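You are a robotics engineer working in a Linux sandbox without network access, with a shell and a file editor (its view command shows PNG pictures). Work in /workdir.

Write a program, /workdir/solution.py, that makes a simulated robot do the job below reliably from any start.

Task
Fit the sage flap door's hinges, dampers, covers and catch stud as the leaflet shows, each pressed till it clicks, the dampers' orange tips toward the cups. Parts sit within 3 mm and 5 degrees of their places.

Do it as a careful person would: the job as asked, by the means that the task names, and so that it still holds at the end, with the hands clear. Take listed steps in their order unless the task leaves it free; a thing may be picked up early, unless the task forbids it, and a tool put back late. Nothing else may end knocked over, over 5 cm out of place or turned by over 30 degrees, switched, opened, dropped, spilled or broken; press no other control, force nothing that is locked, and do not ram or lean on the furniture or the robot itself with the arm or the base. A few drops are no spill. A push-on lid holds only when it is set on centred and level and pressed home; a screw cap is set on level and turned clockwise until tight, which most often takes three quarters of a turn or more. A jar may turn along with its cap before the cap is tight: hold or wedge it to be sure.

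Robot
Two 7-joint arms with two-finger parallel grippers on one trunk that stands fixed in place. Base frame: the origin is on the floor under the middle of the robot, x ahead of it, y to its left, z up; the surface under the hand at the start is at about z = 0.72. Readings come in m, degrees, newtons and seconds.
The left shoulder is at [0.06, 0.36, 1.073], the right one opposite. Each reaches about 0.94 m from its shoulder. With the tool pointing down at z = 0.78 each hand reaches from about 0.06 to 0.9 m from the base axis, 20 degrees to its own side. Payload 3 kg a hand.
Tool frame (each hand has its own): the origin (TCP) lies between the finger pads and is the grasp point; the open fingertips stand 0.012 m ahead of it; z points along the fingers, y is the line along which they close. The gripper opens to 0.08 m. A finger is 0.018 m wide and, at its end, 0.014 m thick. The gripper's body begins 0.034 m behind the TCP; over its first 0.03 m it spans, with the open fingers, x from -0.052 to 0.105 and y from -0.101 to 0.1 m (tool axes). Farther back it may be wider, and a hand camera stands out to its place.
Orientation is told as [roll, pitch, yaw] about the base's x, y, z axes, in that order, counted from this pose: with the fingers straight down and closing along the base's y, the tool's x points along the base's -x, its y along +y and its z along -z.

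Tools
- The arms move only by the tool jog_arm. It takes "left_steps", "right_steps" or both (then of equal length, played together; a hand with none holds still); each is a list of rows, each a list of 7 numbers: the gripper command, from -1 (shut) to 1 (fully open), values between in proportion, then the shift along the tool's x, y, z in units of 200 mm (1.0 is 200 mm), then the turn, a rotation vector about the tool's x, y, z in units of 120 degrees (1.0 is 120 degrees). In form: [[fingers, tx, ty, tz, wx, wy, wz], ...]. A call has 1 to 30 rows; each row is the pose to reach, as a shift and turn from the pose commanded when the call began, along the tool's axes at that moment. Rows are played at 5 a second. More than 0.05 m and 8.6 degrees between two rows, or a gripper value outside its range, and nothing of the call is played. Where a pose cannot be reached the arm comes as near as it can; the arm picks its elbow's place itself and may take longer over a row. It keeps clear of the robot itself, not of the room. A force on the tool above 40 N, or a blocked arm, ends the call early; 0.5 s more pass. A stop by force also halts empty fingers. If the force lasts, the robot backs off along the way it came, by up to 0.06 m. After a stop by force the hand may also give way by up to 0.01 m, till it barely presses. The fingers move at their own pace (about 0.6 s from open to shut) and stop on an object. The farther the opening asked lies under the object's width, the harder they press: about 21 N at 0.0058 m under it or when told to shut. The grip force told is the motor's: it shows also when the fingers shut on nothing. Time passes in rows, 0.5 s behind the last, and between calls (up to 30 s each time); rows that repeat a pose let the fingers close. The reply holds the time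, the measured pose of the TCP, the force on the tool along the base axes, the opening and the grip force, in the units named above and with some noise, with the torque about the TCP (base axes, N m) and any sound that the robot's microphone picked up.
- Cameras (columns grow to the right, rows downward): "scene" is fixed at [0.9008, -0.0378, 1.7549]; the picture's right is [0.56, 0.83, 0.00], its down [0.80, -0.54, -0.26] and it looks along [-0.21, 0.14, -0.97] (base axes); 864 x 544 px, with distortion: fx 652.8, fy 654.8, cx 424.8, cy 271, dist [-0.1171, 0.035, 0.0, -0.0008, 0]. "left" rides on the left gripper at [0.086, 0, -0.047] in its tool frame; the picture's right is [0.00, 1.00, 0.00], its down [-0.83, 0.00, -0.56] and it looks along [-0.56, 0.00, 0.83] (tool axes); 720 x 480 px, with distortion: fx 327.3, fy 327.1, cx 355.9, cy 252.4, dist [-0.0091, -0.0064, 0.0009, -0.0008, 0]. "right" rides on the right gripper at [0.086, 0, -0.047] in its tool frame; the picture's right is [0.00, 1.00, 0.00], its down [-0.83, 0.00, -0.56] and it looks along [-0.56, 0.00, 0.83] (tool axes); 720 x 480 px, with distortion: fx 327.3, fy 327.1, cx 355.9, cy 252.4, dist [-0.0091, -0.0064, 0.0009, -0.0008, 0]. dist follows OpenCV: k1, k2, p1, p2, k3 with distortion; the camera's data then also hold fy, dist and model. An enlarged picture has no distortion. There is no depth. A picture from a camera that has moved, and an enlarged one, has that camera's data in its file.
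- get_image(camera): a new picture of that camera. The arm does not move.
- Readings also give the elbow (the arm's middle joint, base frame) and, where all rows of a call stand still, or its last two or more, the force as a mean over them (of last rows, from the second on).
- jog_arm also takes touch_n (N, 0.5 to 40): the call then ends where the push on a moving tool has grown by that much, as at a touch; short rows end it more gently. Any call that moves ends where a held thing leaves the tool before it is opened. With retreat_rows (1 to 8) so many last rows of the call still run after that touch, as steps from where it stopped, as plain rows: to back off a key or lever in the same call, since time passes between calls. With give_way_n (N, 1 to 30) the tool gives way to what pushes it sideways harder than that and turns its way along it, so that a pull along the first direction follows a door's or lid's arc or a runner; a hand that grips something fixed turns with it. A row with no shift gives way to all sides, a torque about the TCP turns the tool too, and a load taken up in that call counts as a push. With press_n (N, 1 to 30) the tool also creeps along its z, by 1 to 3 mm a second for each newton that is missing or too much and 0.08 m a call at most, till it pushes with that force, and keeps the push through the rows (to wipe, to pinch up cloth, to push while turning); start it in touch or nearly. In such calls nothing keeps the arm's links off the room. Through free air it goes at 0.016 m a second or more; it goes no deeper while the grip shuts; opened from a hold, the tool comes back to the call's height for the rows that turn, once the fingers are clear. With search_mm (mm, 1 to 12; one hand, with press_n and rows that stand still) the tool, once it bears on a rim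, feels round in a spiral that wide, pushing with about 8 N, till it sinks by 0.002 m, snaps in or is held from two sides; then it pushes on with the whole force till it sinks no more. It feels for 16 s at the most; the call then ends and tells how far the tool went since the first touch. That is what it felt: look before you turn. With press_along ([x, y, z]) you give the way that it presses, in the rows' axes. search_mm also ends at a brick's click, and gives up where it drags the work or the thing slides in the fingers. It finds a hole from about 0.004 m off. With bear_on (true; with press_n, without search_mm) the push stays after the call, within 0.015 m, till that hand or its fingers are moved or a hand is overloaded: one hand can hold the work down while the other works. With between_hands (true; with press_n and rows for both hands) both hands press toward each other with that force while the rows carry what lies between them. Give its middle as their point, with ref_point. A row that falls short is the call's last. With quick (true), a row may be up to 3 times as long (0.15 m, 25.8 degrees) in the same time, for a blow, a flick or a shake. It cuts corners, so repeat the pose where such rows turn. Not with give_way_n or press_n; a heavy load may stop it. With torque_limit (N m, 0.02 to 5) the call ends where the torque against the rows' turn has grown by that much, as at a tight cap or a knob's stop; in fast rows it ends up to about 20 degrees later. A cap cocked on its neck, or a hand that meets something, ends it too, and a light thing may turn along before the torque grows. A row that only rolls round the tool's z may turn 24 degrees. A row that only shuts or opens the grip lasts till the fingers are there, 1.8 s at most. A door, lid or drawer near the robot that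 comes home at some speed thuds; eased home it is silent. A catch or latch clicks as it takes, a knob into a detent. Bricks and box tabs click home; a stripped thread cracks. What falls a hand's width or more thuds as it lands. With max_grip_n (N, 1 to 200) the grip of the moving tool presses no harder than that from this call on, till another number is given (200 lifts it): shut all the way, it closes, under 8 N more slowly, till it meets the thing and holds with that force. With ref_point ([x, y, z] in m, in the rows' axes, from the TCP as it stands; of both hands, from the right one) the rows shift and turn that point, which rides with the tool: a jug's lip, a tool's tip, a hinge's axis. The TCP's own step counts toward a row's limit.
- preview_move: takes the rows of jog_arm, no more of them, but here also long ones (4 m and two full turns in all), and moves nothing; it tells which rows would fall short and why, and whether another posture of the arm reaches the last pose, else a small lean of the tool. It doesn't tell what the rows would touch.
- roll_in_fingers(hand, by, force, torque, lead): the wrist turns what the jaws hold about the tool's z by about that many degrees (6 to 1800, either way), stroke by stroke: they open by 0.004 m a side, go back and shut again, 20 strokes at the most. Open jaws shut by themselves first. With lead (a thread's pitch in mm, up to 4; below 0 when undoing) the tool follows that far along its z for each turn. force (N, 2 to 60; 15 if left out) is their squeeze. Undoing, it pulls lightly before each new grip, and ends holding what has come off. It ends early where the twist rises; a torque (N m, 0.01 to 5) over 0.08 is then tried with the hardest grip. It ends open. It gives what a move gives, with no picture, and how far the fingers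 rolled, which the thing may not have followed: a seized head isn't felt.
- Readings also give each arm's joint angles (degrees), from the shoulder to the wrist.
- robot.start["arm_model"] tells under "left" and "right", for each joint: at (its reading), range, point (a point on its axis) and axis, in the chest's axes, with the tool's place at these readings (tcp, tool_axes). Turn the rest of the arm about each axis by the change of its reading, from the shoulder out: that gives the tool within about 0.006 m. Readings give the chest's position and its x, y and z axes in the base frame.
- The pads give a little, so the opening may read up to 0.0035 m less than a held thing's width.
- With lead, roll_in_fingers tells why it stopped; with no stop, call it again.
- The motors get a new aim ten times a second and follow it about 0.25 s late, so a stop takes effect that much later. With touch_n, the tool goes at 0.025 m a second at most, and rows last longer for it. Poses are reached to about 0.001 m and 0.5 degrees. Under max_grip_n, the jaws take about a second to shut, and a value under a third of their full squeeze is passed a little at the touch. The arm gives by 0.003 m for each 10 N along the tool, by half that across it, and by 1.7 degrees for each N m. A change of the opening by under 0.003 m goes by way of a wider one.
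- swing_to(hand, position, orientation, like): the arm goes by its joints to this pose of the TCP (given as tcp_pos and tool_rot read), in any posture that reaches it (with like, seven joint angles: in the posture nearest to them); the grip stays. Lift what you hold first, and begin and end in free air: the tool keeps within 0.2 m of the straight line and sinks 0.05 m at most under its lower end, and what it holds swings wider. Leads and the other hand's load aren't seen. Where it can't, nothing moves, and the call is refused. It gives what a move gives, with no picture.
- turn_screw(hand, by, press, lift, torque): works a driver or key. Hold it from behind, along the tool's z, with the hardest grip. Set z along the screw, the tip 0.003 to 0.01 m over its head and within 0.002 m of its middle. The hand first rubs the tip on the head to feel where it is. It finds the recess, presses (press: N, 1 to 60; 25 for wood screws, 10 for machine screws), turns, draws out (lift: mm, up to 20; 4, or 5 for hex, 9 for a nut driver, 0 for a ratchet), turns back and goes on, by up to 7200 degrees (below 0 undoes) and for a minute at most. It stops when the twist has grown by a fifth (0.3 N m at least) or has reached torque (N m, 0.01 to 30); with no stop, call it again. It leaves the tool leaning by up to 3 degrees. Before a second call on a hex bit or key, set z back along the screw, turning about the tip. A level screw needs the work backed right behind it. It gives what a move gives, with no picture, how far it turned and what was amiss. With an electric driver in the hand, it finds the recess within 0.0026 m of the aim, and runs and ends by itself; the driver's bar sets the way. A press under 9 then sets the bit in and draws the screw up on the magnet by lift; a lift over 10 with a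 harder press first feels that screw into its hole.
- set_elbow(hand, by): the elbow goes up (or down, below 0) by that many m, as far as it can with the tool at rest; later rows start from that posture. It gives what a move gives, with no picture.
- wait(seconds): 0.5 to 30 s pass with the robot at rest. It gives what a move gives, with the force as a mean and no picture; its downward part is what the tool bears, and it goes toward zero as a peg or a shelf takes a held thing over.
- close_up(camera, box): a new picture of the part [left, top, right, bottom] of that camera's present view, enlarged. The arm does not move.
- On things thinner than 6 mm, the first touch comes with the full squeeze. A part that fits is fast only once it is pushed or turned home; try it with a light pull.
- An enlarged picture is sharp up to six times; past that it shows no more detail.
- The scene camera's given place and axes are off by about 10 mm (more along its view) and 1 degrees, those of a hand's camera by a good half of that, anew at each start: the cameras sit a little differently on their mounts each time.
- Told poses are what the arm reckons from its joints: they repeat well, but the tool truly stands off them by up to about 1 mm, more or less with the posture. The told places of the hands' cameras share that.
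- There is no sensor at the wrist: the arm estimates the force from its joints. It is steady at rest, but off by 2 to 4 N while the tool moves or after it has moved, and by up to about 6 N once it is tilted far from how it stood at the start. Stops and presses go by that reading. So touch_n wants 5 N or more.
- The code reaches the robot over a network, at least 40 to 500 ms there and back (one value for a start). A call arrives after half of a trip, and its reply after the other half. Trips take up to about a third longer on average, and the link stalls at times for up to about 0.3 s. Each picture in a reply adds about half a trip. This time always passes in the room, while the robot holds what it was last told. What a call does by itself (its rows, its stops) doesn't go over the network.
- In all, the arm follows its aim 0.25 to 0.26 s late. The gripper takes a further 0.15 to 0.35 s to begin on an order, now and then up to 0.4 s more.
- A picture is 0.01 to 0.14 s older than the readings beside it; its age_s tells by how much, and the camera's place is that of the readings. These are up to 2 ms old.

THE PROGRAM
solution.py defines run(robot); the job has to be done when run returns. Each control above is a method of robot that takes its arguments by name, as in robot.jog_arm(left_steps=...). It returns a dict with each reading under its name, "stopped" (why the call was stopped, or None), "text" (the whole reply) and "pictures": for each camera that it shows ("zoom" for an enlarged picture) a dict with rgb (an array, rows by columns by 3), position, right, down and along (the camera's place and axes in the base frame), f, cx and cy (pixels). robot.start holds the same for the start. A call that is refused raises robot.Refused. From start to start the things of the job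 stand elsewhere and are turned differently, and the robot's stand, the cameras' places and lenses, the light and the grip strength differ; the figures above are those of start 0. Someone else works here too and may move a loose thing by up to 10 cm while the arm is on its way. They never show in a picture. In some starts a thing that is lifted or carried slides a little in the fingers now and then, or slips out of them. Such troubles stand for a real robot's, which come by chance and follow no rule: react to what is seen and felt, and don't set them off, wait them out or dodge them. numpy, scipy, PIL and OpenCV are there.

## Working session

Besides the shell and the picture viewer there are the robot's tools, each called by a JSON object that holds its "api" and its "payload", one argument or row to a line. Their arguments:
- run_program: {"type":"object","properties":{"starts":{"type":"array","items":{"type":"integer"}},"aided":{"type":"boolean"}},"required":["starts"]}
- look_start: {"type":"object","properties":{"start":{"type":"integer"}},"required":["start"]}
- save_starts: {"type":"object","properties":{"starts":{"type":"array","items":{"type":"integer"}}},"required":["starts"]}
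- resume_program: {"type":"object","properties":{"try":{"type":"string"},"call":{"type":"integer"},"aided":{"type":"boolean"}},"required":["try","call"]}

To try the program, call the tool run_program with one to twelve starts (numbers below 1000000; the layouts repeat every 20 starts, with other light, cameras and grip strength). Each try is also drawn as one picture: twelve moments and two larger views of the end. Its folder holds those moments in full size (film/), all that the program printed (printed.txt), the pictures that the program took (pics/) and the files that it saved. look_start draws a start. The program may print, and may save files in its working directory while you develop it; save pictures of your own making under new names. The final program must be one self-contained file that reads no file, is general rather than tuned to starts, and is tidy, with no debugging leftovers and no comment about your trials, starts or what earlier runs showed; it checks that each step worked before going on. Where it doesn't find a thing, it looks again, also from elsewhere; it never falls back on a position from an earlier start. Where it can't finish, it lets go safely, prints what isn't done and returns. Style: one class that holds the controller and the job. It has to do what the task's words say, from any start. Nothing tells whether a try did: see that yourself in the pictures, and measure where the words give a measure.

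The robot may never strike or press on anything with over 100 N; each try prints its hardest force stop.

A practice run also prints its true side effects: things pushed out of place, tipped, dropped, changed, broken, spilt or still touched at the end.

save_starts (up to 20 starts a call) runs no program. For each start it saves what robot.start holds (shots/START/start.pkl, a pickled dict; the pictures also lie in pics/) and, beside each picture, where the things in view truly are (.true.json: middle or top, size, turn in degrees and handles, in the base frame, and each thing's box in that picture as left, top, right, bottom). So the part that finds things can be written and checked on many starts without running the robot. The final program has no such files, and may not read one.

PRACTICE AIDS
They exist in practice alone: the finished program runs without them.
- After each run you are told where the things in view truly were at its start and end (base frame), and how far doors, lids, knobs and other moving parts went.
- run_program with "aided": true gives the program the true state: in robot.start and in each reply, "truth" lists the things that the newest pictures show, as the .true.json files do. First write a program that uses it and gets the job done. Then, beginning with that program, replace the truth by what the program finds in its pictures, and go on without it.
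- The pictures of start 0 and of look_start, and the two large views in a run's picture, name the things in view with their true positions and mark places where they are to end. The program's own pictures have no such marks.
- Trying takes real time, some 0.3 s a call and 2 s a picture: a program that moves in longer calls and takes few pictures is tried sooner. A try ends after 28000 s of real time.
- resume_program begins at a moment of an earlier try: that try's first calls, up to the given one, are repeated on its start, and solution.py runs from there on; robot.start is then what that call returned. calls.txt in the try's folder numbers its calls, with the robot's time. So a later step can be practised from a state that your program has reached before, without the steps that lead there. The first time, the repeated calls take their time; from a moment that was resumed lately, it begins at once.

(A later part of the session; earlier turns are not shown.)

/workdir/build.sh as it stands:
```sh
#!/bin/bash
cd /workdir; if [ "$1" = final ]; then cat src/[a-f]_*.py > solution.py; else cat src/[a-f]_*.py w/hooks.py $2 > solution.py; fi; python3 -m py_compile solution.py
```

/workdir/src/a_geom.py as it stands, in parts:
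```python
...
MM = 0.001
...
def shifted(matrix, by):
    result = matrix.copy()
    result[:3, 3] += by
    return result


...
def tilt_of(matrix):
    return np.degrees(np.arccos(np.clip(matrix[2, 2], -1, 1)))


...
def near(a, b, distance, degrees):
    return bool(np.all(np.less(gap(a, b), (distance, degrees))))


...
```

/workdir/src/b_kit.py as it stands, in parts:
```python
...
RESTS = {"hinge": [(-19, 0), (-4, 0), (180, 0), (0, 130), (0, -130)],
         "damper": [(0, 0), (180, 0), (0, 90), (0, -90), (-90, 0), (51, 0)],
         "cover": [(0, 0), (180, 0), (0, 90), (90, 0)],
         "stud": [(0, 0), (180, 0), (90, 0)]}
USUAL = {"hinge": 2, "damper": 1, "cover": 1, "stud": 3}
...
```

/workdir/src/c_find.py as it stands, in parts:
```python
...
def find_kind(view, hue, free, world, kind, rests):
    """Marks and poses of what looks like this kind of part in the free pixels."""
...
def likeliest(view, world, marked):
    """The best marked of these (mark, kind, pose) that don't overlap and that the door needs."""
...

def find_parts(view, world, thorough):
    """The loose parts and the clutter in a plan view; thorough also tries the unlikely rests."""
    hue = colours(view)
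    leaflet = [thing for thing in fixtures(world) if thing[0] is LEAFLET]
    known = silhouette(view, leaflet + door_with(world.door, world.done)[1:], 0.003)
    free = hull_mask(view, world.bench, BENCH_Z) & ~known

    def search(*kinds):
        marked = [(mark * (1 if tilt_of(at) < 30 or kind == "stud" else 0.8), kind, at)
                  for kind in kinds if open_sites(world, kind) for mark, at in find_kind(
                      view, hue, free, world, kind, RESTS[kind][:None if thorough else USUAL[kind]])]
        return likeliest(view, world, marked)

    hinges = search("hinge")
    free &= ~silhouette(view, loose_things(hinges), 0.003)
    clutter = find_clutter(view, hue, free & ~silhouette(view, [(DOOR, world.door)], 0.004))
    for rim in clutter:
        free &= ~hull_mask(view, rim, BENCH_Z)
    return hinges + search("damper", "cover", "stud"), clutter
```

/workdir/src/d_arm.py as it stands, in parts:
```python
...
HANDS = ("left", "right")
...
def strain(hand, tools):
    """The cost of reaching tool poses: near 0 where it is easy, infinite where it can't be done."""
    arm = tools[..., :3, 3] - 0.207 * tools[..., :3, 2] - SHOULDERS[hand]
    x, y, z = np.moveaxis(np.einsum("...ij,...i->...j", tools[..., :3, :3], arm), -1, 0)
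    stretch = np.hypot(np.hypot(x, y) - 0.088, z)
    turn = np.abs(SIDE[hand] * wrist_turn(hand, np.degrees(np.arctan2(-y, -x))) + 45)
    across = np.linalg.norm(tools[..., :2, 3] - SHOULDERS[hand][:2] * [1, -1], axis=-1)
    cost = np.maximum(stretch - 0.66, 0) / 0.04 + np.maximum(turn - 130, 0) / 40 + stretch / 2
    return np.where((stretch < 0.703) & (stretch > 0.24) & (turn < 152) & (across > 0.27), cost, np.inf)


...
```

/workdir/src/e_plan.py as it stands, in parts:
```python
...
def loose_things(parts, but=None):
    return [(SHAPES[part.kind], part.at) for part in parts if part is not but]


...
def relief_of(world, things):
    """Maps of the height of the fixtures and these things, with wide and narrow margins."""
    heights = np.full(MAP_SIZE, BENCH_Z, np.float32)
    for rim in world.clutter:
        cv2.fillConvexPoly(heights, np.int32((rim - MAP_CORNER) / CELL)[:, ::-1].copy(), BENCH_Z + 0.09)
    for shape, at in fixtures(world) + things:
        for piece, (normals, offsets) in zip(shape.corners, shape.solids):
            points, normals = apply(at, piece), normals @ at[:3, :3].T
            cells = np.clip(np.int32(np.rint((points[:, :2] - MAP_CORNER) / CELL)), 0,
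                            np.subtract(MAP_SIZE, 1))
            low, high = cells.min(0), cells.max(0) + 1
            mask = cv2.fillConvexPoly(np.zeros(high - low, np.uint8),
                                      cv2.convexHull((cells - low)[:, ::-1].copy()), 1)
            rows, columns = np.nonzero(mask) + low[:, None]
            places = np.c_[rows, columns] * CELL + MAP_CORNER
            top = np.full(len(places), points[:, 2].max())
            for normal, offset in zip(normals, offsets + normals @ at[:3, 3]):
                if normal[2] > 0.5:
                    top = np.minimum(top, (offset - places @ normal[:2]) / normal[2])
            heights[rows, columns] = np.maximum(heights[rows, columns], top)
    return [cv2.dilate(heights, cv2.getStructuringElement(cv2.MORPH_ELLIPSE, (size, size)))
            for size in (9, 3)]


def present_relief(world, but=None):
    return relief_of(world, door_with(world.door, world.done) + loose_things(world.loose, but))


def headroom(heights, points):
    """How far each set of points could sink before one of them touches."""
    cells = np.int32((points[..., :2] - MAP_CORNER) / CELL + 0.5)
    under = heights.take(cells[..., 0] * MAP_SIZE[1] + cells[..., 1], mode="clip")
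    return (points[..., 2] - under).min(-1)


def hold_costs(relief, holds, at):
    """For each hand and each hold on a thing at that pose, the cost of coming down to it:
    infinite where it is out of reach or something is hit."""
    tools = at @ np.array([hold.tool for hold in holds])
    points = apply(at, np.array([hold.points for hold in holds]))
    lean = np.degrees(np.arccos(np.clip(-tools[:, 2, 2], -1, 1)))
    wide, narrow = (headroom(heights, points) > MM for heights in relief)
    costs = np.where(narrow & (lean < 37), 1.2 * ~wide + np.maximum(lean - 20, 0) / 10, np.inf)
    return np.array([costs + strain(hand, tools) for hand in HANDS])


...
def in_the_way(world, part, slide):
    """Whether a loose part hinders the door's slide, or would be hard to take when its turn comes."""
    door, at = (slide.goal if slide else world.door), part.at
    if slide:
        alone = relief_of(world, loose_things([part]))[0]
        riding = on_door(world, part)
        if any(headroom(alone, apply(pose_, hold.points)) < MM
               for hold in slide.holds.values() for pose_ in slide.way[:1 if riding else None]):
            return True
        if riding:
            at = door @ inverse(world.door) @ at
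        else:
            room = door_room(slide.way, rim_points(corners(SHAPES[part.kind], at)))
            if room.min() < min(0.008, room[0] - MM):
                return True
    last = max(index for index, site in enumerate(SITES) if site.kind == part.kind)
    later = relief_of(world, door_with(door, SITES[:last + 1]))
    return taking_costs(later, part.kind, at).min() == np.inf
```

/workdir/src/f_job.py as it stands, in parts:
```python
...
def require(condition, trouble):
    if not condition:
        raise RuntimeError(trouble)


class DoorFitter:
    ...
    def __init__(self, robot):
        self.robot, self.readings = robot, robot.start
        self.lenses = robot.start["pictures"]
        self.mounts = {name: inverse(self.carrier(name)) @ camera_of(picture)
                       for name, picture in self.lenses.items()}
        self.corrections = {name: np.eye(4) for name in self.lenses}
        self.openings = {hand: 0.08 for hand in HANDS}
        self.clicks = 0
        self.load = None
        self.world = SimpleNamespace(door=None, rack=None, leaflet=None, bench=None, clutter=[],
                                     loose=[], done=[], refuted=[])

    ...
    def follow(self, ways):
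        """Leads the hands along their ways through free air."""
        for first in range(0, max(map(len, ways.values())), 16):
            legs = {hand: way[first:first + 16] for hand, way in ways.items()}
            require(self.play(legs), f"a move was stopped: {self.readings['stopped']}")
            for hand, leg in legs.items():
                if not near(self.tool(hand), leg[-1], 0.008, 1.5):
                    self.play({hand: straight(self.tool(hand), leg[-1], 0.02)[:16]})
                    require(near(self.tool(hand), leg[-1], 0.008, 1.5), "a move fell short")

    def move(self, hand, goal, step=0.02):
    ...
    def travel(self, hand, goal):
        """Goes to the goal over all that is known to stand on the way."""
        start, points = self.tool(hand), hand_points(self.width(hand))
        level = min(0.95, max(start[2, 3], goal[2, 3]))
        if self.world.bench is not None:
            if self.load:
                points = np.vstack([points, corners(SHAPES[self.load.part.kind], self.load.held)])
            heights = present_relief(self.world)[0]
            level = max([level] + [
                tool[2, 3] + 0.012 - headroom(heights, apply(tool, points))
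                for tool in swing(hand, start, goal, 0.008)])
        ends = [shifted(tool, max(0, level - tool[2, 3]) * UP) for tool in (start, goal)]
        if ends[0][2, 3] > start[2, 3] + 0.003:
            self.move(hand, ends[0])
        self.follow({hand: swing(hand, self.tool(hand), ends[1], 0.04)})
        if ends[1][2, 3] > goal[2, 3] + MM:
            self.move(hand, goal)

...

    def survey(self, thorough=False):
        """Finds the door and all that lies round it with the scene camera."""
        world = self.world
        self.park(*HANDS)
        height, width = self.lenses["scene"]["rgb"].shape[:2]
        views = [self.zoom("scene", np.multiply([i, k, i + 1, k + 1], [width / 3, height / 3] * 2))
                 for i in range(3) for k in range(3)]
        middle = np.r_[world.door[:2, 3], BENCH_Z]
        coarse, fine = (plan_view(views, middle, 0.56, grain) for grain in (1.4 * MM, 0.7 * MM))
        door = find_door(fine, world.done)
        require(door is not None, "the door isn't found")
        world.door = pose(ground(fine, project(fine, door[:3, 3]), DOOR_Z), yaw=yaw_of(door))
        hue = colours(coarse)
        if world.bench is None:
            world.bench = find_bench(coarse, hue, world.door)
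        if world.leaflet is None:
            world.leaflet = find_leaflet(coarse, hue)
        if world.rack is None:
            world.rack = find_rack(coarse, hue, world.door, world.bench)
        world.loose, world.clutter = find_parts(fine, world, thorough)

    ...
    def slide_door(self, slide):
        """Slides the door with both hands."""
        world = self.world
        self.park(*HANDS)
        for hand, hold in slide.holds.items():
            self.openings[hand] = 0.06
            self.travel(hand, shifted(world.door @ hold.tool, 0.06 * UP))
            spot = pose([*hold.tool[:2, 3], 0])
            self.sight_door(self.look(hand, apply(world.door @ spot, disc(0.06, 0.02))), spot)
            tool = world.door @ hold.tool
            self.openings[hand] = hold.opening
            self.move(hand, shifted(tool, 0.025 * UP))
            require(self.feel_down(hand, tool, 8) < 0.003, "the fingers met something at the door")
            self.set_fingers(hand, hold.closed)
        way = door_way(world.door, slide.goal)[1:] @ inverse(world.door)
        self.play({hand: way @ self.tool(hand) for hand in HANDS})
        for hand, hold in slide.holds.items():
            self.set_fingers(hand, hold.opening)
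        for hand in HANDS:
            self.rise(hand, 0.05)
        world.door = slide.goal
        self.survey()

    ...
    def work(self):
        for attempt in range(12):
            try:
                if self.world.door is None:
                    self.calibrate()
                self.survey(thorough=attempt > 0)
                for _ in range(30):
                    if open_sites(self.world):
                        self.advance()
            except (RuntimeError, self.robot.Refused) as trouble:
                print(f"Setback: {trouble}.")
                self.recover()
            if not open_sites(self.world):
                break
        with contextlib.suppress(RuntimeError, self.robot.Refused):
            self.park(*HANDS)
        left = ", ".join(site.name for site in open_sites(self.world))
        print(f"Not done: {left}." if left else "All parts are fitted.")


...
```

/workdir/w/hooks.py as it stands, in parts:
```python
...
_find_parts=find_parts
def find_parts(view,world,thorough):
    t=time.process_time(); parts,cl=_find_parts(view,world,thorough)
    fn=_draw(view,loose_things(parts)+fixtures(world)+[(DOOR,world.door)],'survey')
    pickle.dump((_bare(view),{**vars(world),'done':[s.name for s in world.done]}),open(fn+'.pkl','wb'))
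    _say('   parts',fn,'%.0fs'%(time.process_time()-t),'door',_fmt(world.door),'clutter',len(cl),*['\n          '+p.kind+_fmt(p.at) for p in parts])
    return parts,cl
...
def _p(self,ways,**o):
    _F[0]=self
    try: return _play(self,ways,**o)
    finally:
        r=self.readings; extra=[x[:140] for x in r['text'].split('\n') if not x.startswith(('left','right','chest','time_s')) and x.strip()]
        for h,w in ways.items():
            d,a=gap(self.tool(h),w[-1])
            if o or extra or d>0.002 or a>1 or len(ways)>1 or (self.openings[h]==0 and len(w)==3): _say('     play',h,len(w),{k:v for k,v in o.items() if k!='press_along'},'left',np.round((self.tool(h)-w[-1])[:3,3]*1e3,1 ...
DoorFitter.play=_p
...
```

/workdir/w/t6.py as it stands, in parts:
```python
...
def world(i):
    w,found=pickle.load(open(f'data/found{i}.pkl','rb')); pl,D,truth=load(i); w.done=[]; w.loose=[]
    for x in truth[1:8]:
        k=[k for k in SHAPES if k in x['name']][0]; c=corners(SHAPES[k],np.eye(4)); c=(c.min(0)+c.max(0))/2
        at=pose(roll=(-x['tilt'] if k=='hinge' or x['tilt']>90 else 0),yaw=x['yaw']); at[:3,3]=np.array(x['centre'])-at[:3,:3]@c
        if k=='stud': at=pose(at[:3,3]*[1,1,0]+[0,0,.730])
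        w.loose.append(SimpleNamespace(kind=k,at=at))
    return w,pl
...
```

```bash
cd /workdir/runs/012_start1; wc log.txt; head -150 log.txt | cut -c1-230
```

```text
  309  3708 21293 log.txt
   0.0 calibrate
  11.0    fit o001_site 0.62 [517.9 -100.0 751.0 | -0.3 0.0 -90.7]
  11.0 calibrate_hand left [520.1 -101.3 740.8 | 0.0 0.0 -90.7]
  20.8    fit o002_door 0.75 [506.8 -114.0 741.2 | -0.8 -0.3 -90.6]
  24.9    fit o003_door 0.73 [513.9 -113.3 741.2 | -0.3 0.6 -90.6]
  29.2    fit o004_door 0.76 [514.7 -120.1 740.1 | 0.5 0.3 -90.7]
  33.2    fit o005_door 0.77 [508.0 -121.6 740.4 | 0.4 -0.5 -90.7]
  33.2    calibrate_hand -> [510.7 -117.4 741.1 | 0.0 -0.0 -90.4]
  33.2 calibrate_hand right [520.1 -101.3 740.8 | 0.0 0.0 -90.7]
  43.3      play left 16 {} left [ 1.3 -0.3  3.1] 0.4deg z 1037.4 F [0.6, 0.2, 0.2] w 0.06
  52.9    fit o006_door 0.77 [515.2 -120.8 731.3 | 0.1 0.2 -90.7]
  57.0    fit o007_door 0.78 [518.1 -109.9 733.2 | -0.2 0.1 -90.6]
  61.2    fit o008_door 0.80 [507.2 -110.6 730.1 | -0.0 -0.1 -90.7]
  65.3    fit o009_door 0.80 [506.1 -117.8 729.8 | 0.2 -0.0 -90.7]
  65.3    calibrate_hand -> [510.5 -115.2 740.9 | 0.1 -0.0 -90.5]
  77.0    fit o010_site 0.79 [516.9 -100.5 750.9 | -0.1 0.2 -90.6]
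  77.0   corr scene[15.1 5.5 10.1 | 0.2 0.1 -0.3] right[-0.6 -1.2 -12.2 | -0.1 0.0 -0.2] left[-5.1 -2.0 -0.4 | -0.7 0.0 -0.4] door [510.6 -116.3 741.0 | 0.0 -0.0 -90.4]
  77.0 survey thorough=False
  77.0    fit o011_site 0.77 [510.7 -116.5 740.5 | 0.0 0.1 -90.4]
  77.0    fit o012_leaflet 0.79 [633.2 -39.1 720.1 | 0.1 -0.1 -88.1]
  77.0    fit o013_rack 0.41 [453.3 154.2 737.9 | -0.0 0.0 -89.9]
  77.0    parts o014_survey 11s door [510.6 -116.5 740.8 | 0.0 0.0 -90.4] clutter 9 
          hinge[510.0 154.6 738.0 | 2.1 1.4 -89.4] 
          hinge[379.8 154.0 737.9 | 0.4 0.9 -89.3] 
          cover[332.4 -318.9 731.7 | 0.4 0.2 119.4] 
          cover[373.4 68.2 731.8 | -0.4 -3.8 32.0] 
          damper[299.9 31.5 729.6 | -1.5 0.0 85.9] 
          damper[295.6 -151.5 729.6 | -0.5 -3.5 -7.1] 
          stud[249.3 62.3 730.0 | 0.3 0.6 0.0]
  77.0 fit_part hinge[379.8 154.0 737.9 | 0.4 0.9 -89.3] hinge 1
  77.0 take hinge[379.8 154.0 737.9 | 0.4 0.9 -89.3] 
 100.7 sight_part left hinge[379.8 154.0 737.9 | 0.4 0.9 -89.3]
 100.7    fit o015_hinge 0.58 [380.2 154.3 737.6 | 0.7 0.4 -89.7]
 105.5      play left 9 {'touch_n': 8} left [0.1 0.6 0.3] 0.5deg z 759.1 F [0.2, -0.1, -0.3] w 0.0301
 107.3      play left 3 {} left [0.  0.1 0.2] 0.0deg z 759.3 F [-0.16, 0.43, -0.49] w 0.0178
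 108.9      play left 3 {} left [ 0.7 -0.1 -0.4] 0.1deg z 783.9 F [1.2, -0.4, -0.9] w 0.0178
 108.9    take -> left cost 0.4 grasp [0.0 16.0 21.0 | 0.0 0.0 90.0] open 30
 108.9 line_up hinge 1 [-115.0 68.5 0.0 | 0.0 0.0 0.0]
 112.0 sight_load .
 112.0    fit o016_hinge 0.55 [581.1 -1.4 774.6 | -0.3 0.2 -90.6]
 112.0    held [15.6 -1.2 22.2 | 179.6 -0.2 -90.0]
 112.0 sight_door . [-115.0 68.5 0.0 | 0.0 0.0 0.0]
 112.0    fit o017_site 0.75 [579.5 -2.4 739.9 | -0.0 -0.1 -90.5]
 114.8 sight_load .
 114.8    fit o018_hinge 0.58 [579.2 -2.2 762.5 | -0.5 -0.1 -90.6]
 114.8    held [16.3 -1.3 21.5 | 178.9 -0.1 -90.0]
 114.8 sight_door . [-115.0 68.5 0.0 | 0.0 0.0 0.0]
 114.8    fit o019_site 0.76 [579.9 -2.6 739.9 | 0.0 -0.1 -90.5]
 116.7    line_up -> [595.7 -1.4 761.7 | -179.8 1.1 179.5]
 116.7 press_home [595.7 -1.4 761.7 | -179.8 1.1 179.5]
 118.8      play left 5 {'touch_n': 7} left [-0.5  0.5  2.1] 0.3deg z 761.8 F [0.6, 1.7, 0.9] w 0.0178 heard: snap stopped in row 5 (left hand): the force on the tool changed by as much as was asked; the commanded pose now lies on
 119.7    press_home -> True
 119.7 let_go
 123.1    fit o020_hinge 0.56 [579.5 -2.5 740.5 | 0.4 0.1 -90.6]
 123.1 fit_part hinge[510.0 154.6 738.0 | 2.1 1.4 -89.4] hinge 2
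 123.1 take hinge[510.0 154.6 738.0 | 2.1 1.4 -89.4] 
 144.8 sight_part right hinge[510.0 154.6 738.0 | 2.1 1.4 -89.4]
 144.8    fit o021_hinge 0.57 [510.9 156.1 737.9 | 1.7 0.1 -89.9]
 149.7      play right 9 {'touch_n': 8} left [ 0.2 -0.1  0.5] 0.2deg z 759.9 F [-0.8, 1.2, -0.1] w 0.0301
 151.4      play right 3 {} left [ 0.  -0.1 -0.4] 0.1deg z 759.5 F [-0.48, 0.73, 0.3] w 0.0178
 152.8      play right 3 {} left [-1.   0.2  1.2] 0.0deg z 785.7 F [-1.0, 0.9, 1.0] w 0.0178
 152.8    take -> right cost 0.5 grasp [0.0 16.0 21.0 | 0.0 0.0 90.0] open 30
 152.8 line_up hinge 2 [115.0 68.5 0.0 | 0.0 0.0 0.0]
 158.0 sight_load .
 158.0    fit o022_hinge 0.59 [577.2 -231.9 776.0 | -1.2 -0.3 -90.4]
 158.0    held [16.6 0.5 20.6 | 178.7 0.1 -89.9]
 158.0 sight_door . [115.0 68.5 0.0 | 0.0 0.0 0.0]
 158.0    fit o023_site 0.75 [577.7 -230.7 740.7 | 0.1 -0.1 -90.5]
 160.8 sight_load .
 160.8    fit o024_hinge 0.61 [577.6 -230.9 763.3 | -0.3 0.2 -90.4]
 160.8    held [16.6 0.5 20.7 | 178.3 0.1 -90.0]
 160.8 sight_door . [115.0 68.5 0.0 | 0.0 0.0 0.0]
 160.8    fit o025_site 0.76 [577.8 -230.7 741.1 | 0.1 -0.0 -90.4]
 162.9    line_up -> [593.7 -231.4 762.3 | 179.9 1.8 179.6]
 162.9 press_home [593.7 -231.4 762.3 | 179.9 1.8 179.6]
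 165.0      play right 5 {'touch_n': 7} left [-0.1  0.   2.1] 0.1deg z 762.4 F [0.2, 1.1, -3.1] w 0.0178 heard: snap stopped in row 5 (right hand): the force on the tool changed by as much as was asked; the commanded pose now lies
 166.0    press_home -> True
 166.0 let_go
 169.3    fit o026_hinge 0.61 [577.3 -230.9 742.0 | 0.3 -0.2 -90.4]
 169.3 fit_part damper[295.6 -151.5 729.6 | -0.5 -3.5 -7.1] damper 2
 169.3 take damper[295.6 -151.5 729.6 | -0.5 -3.5 -7.1] 
 175.1 sight_part right damper[295.6 -151.5 729.6 | -0.5 -3.5 -7.1]
 175.1    fit o027_damper 0.71 [294.5 -149.3 728.8 | -0.4 -0.7 -7.2]
 179.8      play right 9 {'touch_n': 8} left [ 0.6  0.1 -0.1] 0.3deg z 738.7 F [0.7, 2.0, 1.3] w 0.0366
 181.6      play right 3 {} left [-0.2  0.1  0. ] 0.5deg z 738.7 F [0.16, 2.09, 1.01] w 0.0238
 182.9      play right 3 {} left [ 0.1 -0.3  0.4] 0.0deg z 764.1 F [-0.2, 0.9, -0.9] w 0.0238
 182.9    take -> right cost 0.5 grasp [0.0 0.0 10.0 | 0.0 0.0 90.0] open 36
 182.9 line_up damper 2 [115.0 91.4 23.3 | 0.0 0.0 0.0]
 184.7      play right 3 {} left [-0.6 -0.1  0.3] 0.2deg z 809.6 F [-1.0, 1.2, -1.0] w 0.0238
 187.8 sight_load .
 187.8    fit o028_damper 0.74 [601.0 -230.5 798.8 | 0.1 0.2 -90.4]
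 187.8    held [0.4 0.6 10.2 | 179.9 -0.8 -90.1]
 187.8 sight_door . [115.0 91.4 23.3 | 0.0 0.0 0.0]
 187.8    fit o029_site 0.64 [600.4 -230.8 764.6 | 0.1 -0.0 -90.3]
 190.6 sight_load .
 190.6    fit o030_damper 0.75 [599.2 -230.8 787.1 | -0.1 -0.0 -90.3]
 190.6    held [0.6 0.6 10.0 | 179.8 -0.9 -90.1]
 190.6 sight_door . [115.0 91.4 23.3 | 0.0 0.0 0.0]
 190.6    fit o031_site 0.66 [600.5 -230.9 764.8 | -0.1 0.0 -90.3]
 192.5    line_up -> [601.1 -231.4 774.8 | -179.1 0.1 179.6]
 192.5 press_home [601.1 -231.4 774.8 | -179.1 0.1 179.6]
 194.6      play right 5 {'touch_n': 7} left [-0.  -0.   2.3] 0.2deg z 775.1 F [-0.8, 2.8, 0.6] w 0.0238 heard: snap stopped in row 5 (right hand): the force on the tool changed by as much as was asked; the commanded pose now lies
 195.6    press_home -> True
 195.6 let_go
 198.9    fit o032_damper 0.74 [600.5 -230.8 765.1 | -0.3 0.1 -90.4]
 198.9 fit_part damper[299.9 31.5 729.6 | -1.5 0.0 85.9] damper 1
 198.9 take damper[299.9 31.5 729.6 | -1.5 0.0 85.9] 
 205.9      play right 16 {} left [-1.8  0.5  1.9] 0.5deg z 1036.0 F [-0.9, 2.2, 0.1] w 0.0358
 215.3      play left 16 {} left [ 1.7 -0.5  1.2] 0.4deg z 954.2 F [0.6, 1.0, -0.9] w 0.0597
 218.8 sight_part left damper[299.9 31.5 729.6 | -1.5 0.0 85.9]
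 218.8    fit o033_damper 0.70 [300.8 32.8 728.3 | -0.9 -0.0 85.6]
 223.5      play left 9 {'touch_n': 8} left [ 0.3 -0.7  0.7] 0.2deg z 739.0 F [2.3, 1.3, -0.3] w 0.0366
 225.3      play left 3 {} left [0.1 0.1 0.1] 0.0deg z 739.1 F [2.36, 1.41, -0.56] w 0.0238
 226.7      play left 3 {} left [ 0.1  0.4 -0.7] 0.0deg z 763.4 F [0.7, 0.7, -0.6] w 0.0238
 226.7    take -> left cost 0.8 grasp [0.0 0.0 10.0 | 0.0 0.0 90.0] open 36
 226.7 line_up damper 1 [-115.0 91.4 23.3 | 0.0 0.0 0.0]
 228.1      play left 3 {} left [-0.8  0.2  0.5] 0.1deg z 811.0 F [-1.0, -0.4, -1.3] w 0.0238
 235.1 sight_load .
 235.1    fit o034_damper 0.66 [602.9 -0.8 799.1 | 0.2 -0.1 -89.9]
 235.1    held [-1.9 -1.2 11.2 | -179.5 -0.1 -90.5]
 235.1 sight_door . [-115.0 91.4 23.3 | 0.0 0.0 0.0]
 235.1    fit o035_site 0.57 [602.3 -2.7 764.0 | 0.0 -0.1 -90.5]
 238.2 sight_load .
 238.2    fit o036_damper 0.71 [602.5 -2.8 787.4 | 0.2 -0.0 -90.6]
 238.2    held [-1.5 -1.3 11.0 | -179.6 -0.2 -90.2]
 238.2 sight_door . [-115.0 91.4 23.3 | 0.0 0.0 0.0]
 238.2    fit o037_site 0.61 [602.3 -2.7 763.8 | -0.0 -0.2 -90.7]
 240.1    line_up -> [600.9 -1.4 774.9 | -179.7 -0.5 179.1]
 240.1 press_home [600.9 -1.4 774.9 | -179.7 -0.5 179.1]
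 242.3      play left 5 {'touch_n': 7} left [ 0.1 -0.   2. ] 0.6deg z 774.9 F [0.2, 1.1, 1.3] w 0.0238 heard: snap stopped in row 5 (left hand): the force on the tool changed by as much as was asked; the commanded pose now lies on
 243.3    press_home -> True
 243.3 let_go
 246.6    fit o038_damper 0.71 [602.9 -2.7 763.5 | -0.2 -0.1 -90.6]
 246.6 fit_part cover[373.4 68.2 731.8 | -0.4 -3.8 32.0] cover 2
 246.6 take cover[373.4 68.2 731.8 | -0.4 -3.8 32.0] 
 263.6      play right 11 {} left [2.4 1.2 0.8] 0.3deg z 950.8 F [-1.2, 1.3, 0.3] w 0.0598
 266.2 sight_part right cover[373.4 68.2 731.8 | -0.4 -3.8 32.0]
 266.2    fit o039_cover 0.08 [371.7 75.6 731.8 | -0.5 -3.8 25.7]
 266.2 ## Setback: the cover isn't where it was seen.
 266.2 recover
 270.4 survey thorough=True
 279.4    fit o040_site 0.57 [510.8 -116.5 740.7 | -0.1 0.0 -90.3]
 279.4    parts o041_survey 5s door [510.7 -116.5 740.8 | 0.0 0.0 -90.3] clutter 9 
          cover[332.4 -318.9 731.7 | 0.5 0.1 119.3] 
          cover[311.4 29.8 731.6 | 0.6 -0.3 -136.2] 
          stud[249.2 62.4 730.0 | 0.4 0.7 0.0]
 279.4 fit_part cover[311.4 29.8 731.6 | 0.6 -0.3 -136.2] cover 2
 279.4 take cover[311.4 29.8 731.6 | 0.6 -0.3 -136.2] 
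 296.0      play right 10 {} left [-1.4 -0.6  2.4] 0.2deg z 952.4 F [-1.2, -0.2, 0.4] w 0.0598
 298.6 sight_part right cover[311.4 29.8 731.6 | 0.6 -0.3 -136.2]
```

```bash
cd /workdir/runs/012_start1; sed -n 150,215p log.txt | grep -v "fit o\|held\|sight_" | cut -c1-230; grep -m1 -o "heard: snap.*" calls.txt; tail -3 calls.txt | cut -c1-300
```

```text
 303.3      play right 9 {'touch_n': 8} left [-0.4  0.4 -0.3] 0.2deg z 735.8 F [-0.7, 0.7, 0.4] w 0.0358
 304.9      play right 3 {} left [0.1 0.1 0.1] 0.5deg z 735.9 F [-0.52, 0.42, 0.87] w 0.0238
 306.3      play right 3 {} left [ 1.  -0.7  0. ] 0.0deg z 760.9 F [-0.1, 1.5, -1.4] w 0.0238
 306.3    take -> right cost 0.5 grasp [0.0 0.0 5.0 | 0.0 0.0 -90.0] open 36
 306.3 line_up cover 2 [115.0 125.2 23.3 | 0.0 0.0 0.0]
 307.7      play right 3 {} left [-0.6 -0.1  0.1] 0.0deg z 806.2 F [-0.9, 1.9, 0.0] w 0.0238
 311.2      play right 12 {} left [-0.1 -0.4 -2. ] 0.3deg z 804.1 F [0.5, 2.1, -0.8] w 0.0238
 317.3    line_up -> [633.0 -230.8 769.0 | 179.6 -0.1 -0.1]
 317.3 press_home [633.0 -230.8 769.0 | 179.6 -0.1 -0.1]
 319.3      play right 5 {'touch_n': 7} left [ 0.4 -0.9  2.8] 0.4deg z 769.8 F [-1.5, 1.3, -0.6] w 0.0238 heard: snap stopped in row 5 (right hand): the force on the tool changed by as much as was asked; the commanded pose now lie
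 320.3    press_home -> True
 320.3 let_go
 323.6 fit_part cover[332.4 -318.9 731.7 | 0.5 0.1 119.3] cover 1
 323.6 take cover[332.4 -318.9 731.7 | 0.5 0.1 119.3] 
 343.4      play left 16 {} left [-1.3 -0.1  2.2] 0.3deg z 976.0 F [1.7, -1.2, 0.6] w 0.0598
 346.2      play left 10 {} left [15.7 12.1  2.4] 2.4deg z 952.4 F [-1.4, 1.0, -0.6] w 0.0598 J [-83.2, -46.7, 137.1, 78.9, 33.3, 66.7, -98.4]
 347.2      play left 1 {} left [16.2 12.2  2.5] 2.4deg z 952.5 F [-1.8, 0.7, -0.5] w 0.0598 J [-83.3, -46.7, 137.2, 79.0, 33.3, 66.6, -98.5]
 347.2 ## Setback: a move fell short.
 347.2 recover
 347.2 survey thorough=True
 352.0      play left 16 {} left [ 1.5 -1.6  0.8] 0.4deg z 991.3 F [0.9, 0.4, 0.0] w 0.0598
 359.4    parts o049_survey 6s door [510.8 -116.4 740.8 | 0.0 0.0 -90.3] clutter 9 
          cover[332.4 -318.8 731.7 | -0.4 -0.4 -60.6] 
          stud[249.2 62.2 730.0 | 0.0 0.7 0.1]
 359.4 fit_part cover[332.4 -318.8 731.7 | -0.4 -0.4 -60.6] cover 1
 359.4 take cover[332.4 -318.8 731.7 | -0.4 -0.4 -60.6] 
 381.4      play left 10 {} left [18.  11.4  2. ] 2.8deg z 952.0 F [0.4, 1.3, -1.6] w 0.0598 J [-83.3, -47.2, 136.9, 78.4, 33.4, 66.9, -97.9]
 382.3      play left 2 {} left [17.8 11.2  2.1] 2.8deg z 952.1 F [0.5, 1.7, -1.3] w 0.0598 J [-83.3, -47.1, 136.9, 78.4, 33.4, 66.9, -97.9]
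 382.3 ## Setback: a move fell short.
 382.3 recover
 382.3 survey thorough=True
 386.4      play left 16 {} left [ 2.4 -1.8 -1.7] 0.8deg z 988.6 F [1.3, -0.8, 0.5] w 0.0598
 390.3      play left 16 {} left [-2.3 -1.5  3.2] 0.4deg z 1031.7 F [2.0, -1.3, -2.0] w 0.0598 J [-112.3, -36.1, 72.1, 133.6, 38.2, 64.6, -59.7]
 392.9    parts o051_survey 7s door [510.8 -116.4 740.8 | 0.0 0.0 -90.3] clutter 9 
          cover[332.4 -318.9 731.7 | -0.2 -0.1 -60.6] 
          stud[249.2 62.4 730.0 | 0.4 0.7 -0.0]
 392.9 fit_part cover[332.4 -318.9 731.7 | -0.2 -0.1 -60.6] cover 1
 392.9 take cover[332.4 -318.9 731.7 | -0.2 -0.1 -60.6] 
 413.5      play left 16 {} left [0.2 0.5 2. ] 0.3deg z 975.7 F [1.0, 0.1, -0.7] w 0.0598
 416.2      play left 10 {} left [17.1  9.9  1.3] 2.3deg z 951.3 F [0.0, 0.3, -0.3] w 0.0598 J [-85.6, -46.2, 140.4, 77.8, 30.4, 66.5, -96.8]
 417.2      play left 1 {} left [17.3 10.3  1.4] 2.4deg z 951.4 F [0.0, 0.3, -0.6] w 0.0598 J [-85.6, -46.2, 140.4, 77.9, 30.5, 66.5, -96.8]
 417.2 ## Setback: a move fell short.
 417.2 recover
 417.2 survey thorough=True
 421.2      play left 16 {} left [-2.   1.   0.3] 0.4deg z 990.2 F [-0.5, -0.3, -0.7] w 0.0598
 427.8    parts o053_survey 6s door [510.8 -116.4 740.8 | 0.0 0.0 -90.3] clutter 9 
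          cover[332.4 -318.9 731.7 | 0.5 0.2 119.3] 
          stud[249.1 62.4 730.0 | 0.5 0.8 0.0]
 427.8 fit_part cover[332.4 -318.9 731.7 | 0.5 0.2 119.3] cover 1
 427.8 take cover[332.4 -318.9 731.7 | 0.5 0.2 119.3] 
343 697.8 s jog_arm
344 702.5 s jog_arm
345 705.9 s jog_arm
```

View /workdir/runs/012_start1/film.png

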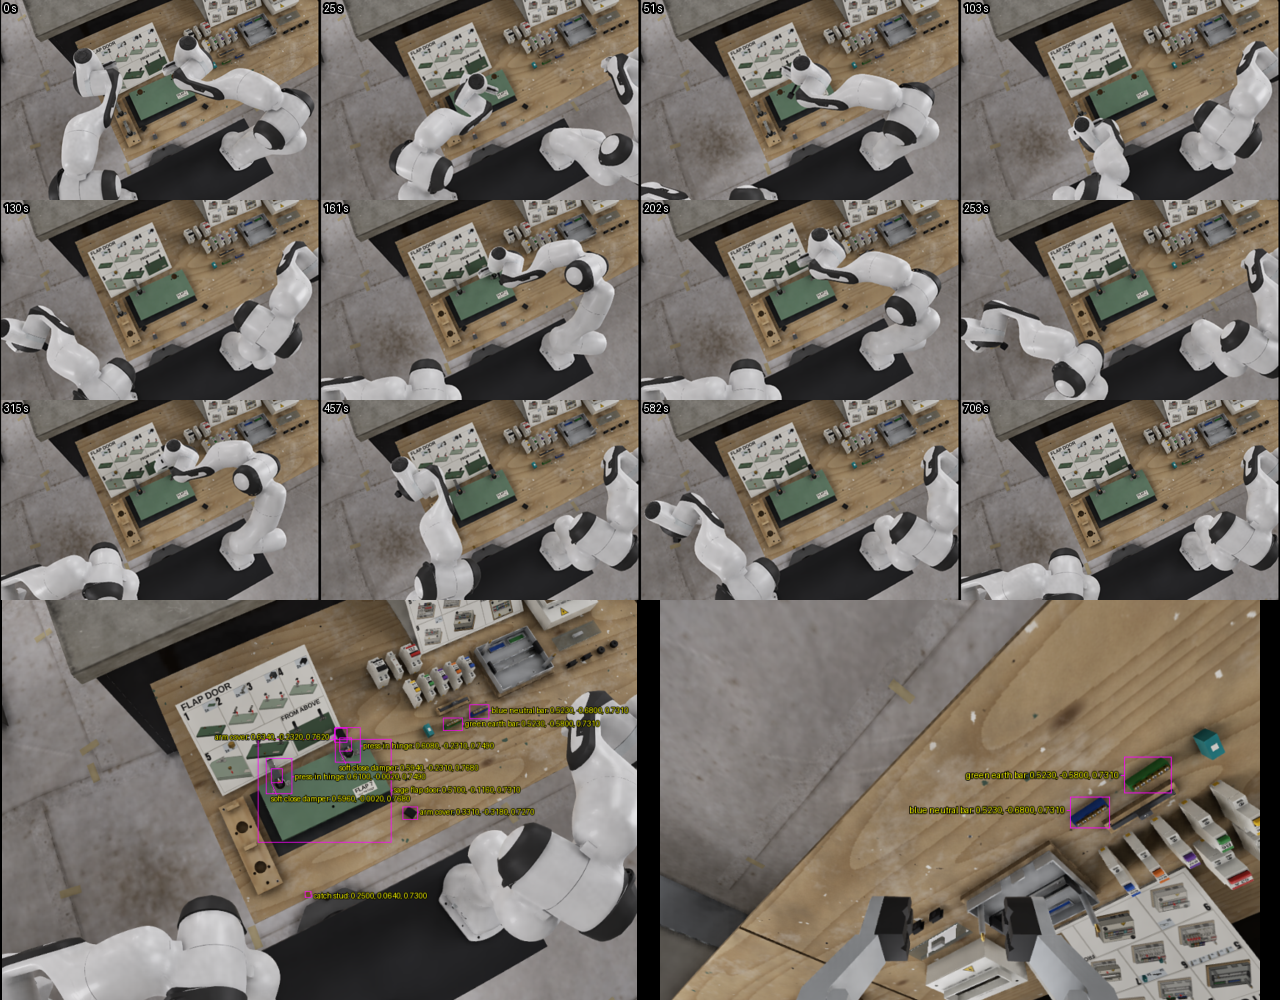

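```bash
cd /workdir; python3 - <<'E'
def sub(f,*pairs):
    s=open(f).read()
    for a,b in zip(pairs[::2],pairs[1::2]):
        assert s.count(a)==1,(f,a,s.count(a)); s=s.replace(a,b)
    open(f,'w').write(s)
open('w/ed.py','w').write('''def sub(f,*pairs):
    f='/workdir/'+f; s=open(f).read()
    for a,b in zip(pairs[::2],pairs[1::2]):
        assert s.count(a)==1,(f,a,s.count(a)); s=s.replace(a,b)
    open(f,'w').write(s)
def cut(f,a,b,new):
    f='/workdir/'+f; s=open(f).read(); assert s.count(a)==1,(a,s.count(a)); i=s.index(a); k=s.index(b,i+1) if b else len(s)
    open(f,'w').write(s[:i]+new+s[k:])
''')
sub('src/d_arm.py','''    cost = np.maximum(stretch - 0.66, 0) / 0.04 + np.maximum(turn - 130, 0) / 40 + stretch / 2
    return np.where((stretch < 0.703) & (stretch > 0.24) & (turn < 152) & (across > 0.27), cost, np.inf)''',
'''    cost = (stretch / 2 + np.maximum(stretch - 0.66, 0) / 0.04 + np.maximum(turn - 130, 0) / 40
            + np.maximum(0.42 - across, 0) / 0.1)
    possible = (stretch < 0.703) & (stretch > 0.24) & (turn < 152) & (across > 0.34)
    return np.where(possible, cost, np.inf)''')
sub('src/e_plan.py','''    return [cv2.dilate(heights, cv2.getStructuringElement(cv2.MORPH_ELLIPSE, (size, size)))
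            for size in (9, 3)]''','''    wide, narrow = (cv2.dilate(heights, cv2.getStructuringElement(cv2.MORPH_ELLIPSE, (size, size)))
                    for size in (9, 3))
    return SimpleNamespace(wide=wide, narrow=narrow, failures=world.failures)''',
'''    wide, narrow = (headroom(heights, points) > MM for heights in relief)
''','''    wide, narrow = (headroom(heights, points) > MM for heights in (relief.wide, relief.narrow))
''','''    return np.array([costs + strain(hand, tools) for hand in HANDS])
''','''    costs = np.array([costs + strain(hand, tools) for hand in HANDS])
    for hand, tool in relief.failures:
        close = np.linalg.norm(tools[:, :2, 3] - tool[:2, 3], axis=1) < 0.02
        alike = (tools[:, :3, :3] * tool[:3, :3]).sum((1, 2))
        costs[HANDS.index(hand)] += close * ((alike > 2.5) + 2 * (alike > 2.985))
    return costs
''','alone = relief_of(world, loose_things([part]))[0]','alone = relief_of(world, loose_things([part])).wide')
sub('src/f_job.py','present_relief(self.world)[0]','present_relief(self.world).wide','refuted=[])','refuted=[], failures=[])',
'''        ends = [shifted(tool, max(0''','''        self.aim = hand, goal
        ends = [shifted(tool, max(0''',
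'''                    require(near(self.tool(hand), leg[-1], 0.008, 1.5), "a move fell short")
''','''                if not near(self.tool(hand), leg[-1], 0.008, 1.5):
                    self.world.failures.append(self.aim)
                    raise RuntimeError("a move fell short")
''','''        self.load = None
        self.world''','''        self.load = self.aim = None
        self.world''','def survey(self, thorough=False):','def survey(self):','find_parts(fine, world, thorough)','find_parts(fine, world)','self.survey(thorough=attempt > 0)','self.survey()','for attempt in range(12)','for _ in range(12)')
sub('src/c_find.py','def find_parts(view, world, thorough):','def find_parts(view, world):','; thorough also tries the unlikely rests."""','."""',
'''        marked = [(mark * (1 if tilt_of(at) < 30 or kind == "stud" else 0.8), kind, at)
                  for kind in kinds if open_sites(world, kind) for mark, at in find_kind(
                      view, hue, free, world, kind, RESTS[kind][:None if thorough else USUAL[kind]])]
        return likeliest(view, world, marked)
''','''        marked, parts = [], []
        for usual in (True, False):
            for kind in kinds:
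                if sum(part.kind == kind for part in parts) < len(open_sites(world, kind)):
                    rests = RESTS[kind][:USUAL[kind]] if usual else RESTS[kind][USUAL[kind]:]
                    marked += [(mark * (1 if usual else 0.8), kind, at)
                               for mark, at in find_kind(view, hue, free, world, kind, rests)]
            parts = likeliest(view, world, marked)
        return parts
''')
sub('w/hooks.py','def find_parts(view,world,thorough):','def find_parts(view,world):','_find_parts(view,world,thorough)','_find_parts(view,world)','d>0.002 or a>1 or','d>0.004 or a>1 or',"x[:140]","x[:60 if 'as much as was asked' in x else 170]")
sub('w/t6.py','w.done=[];','w.done=[]; w.failures=[];')
E
./build.sh
```

```text
(no output)
```

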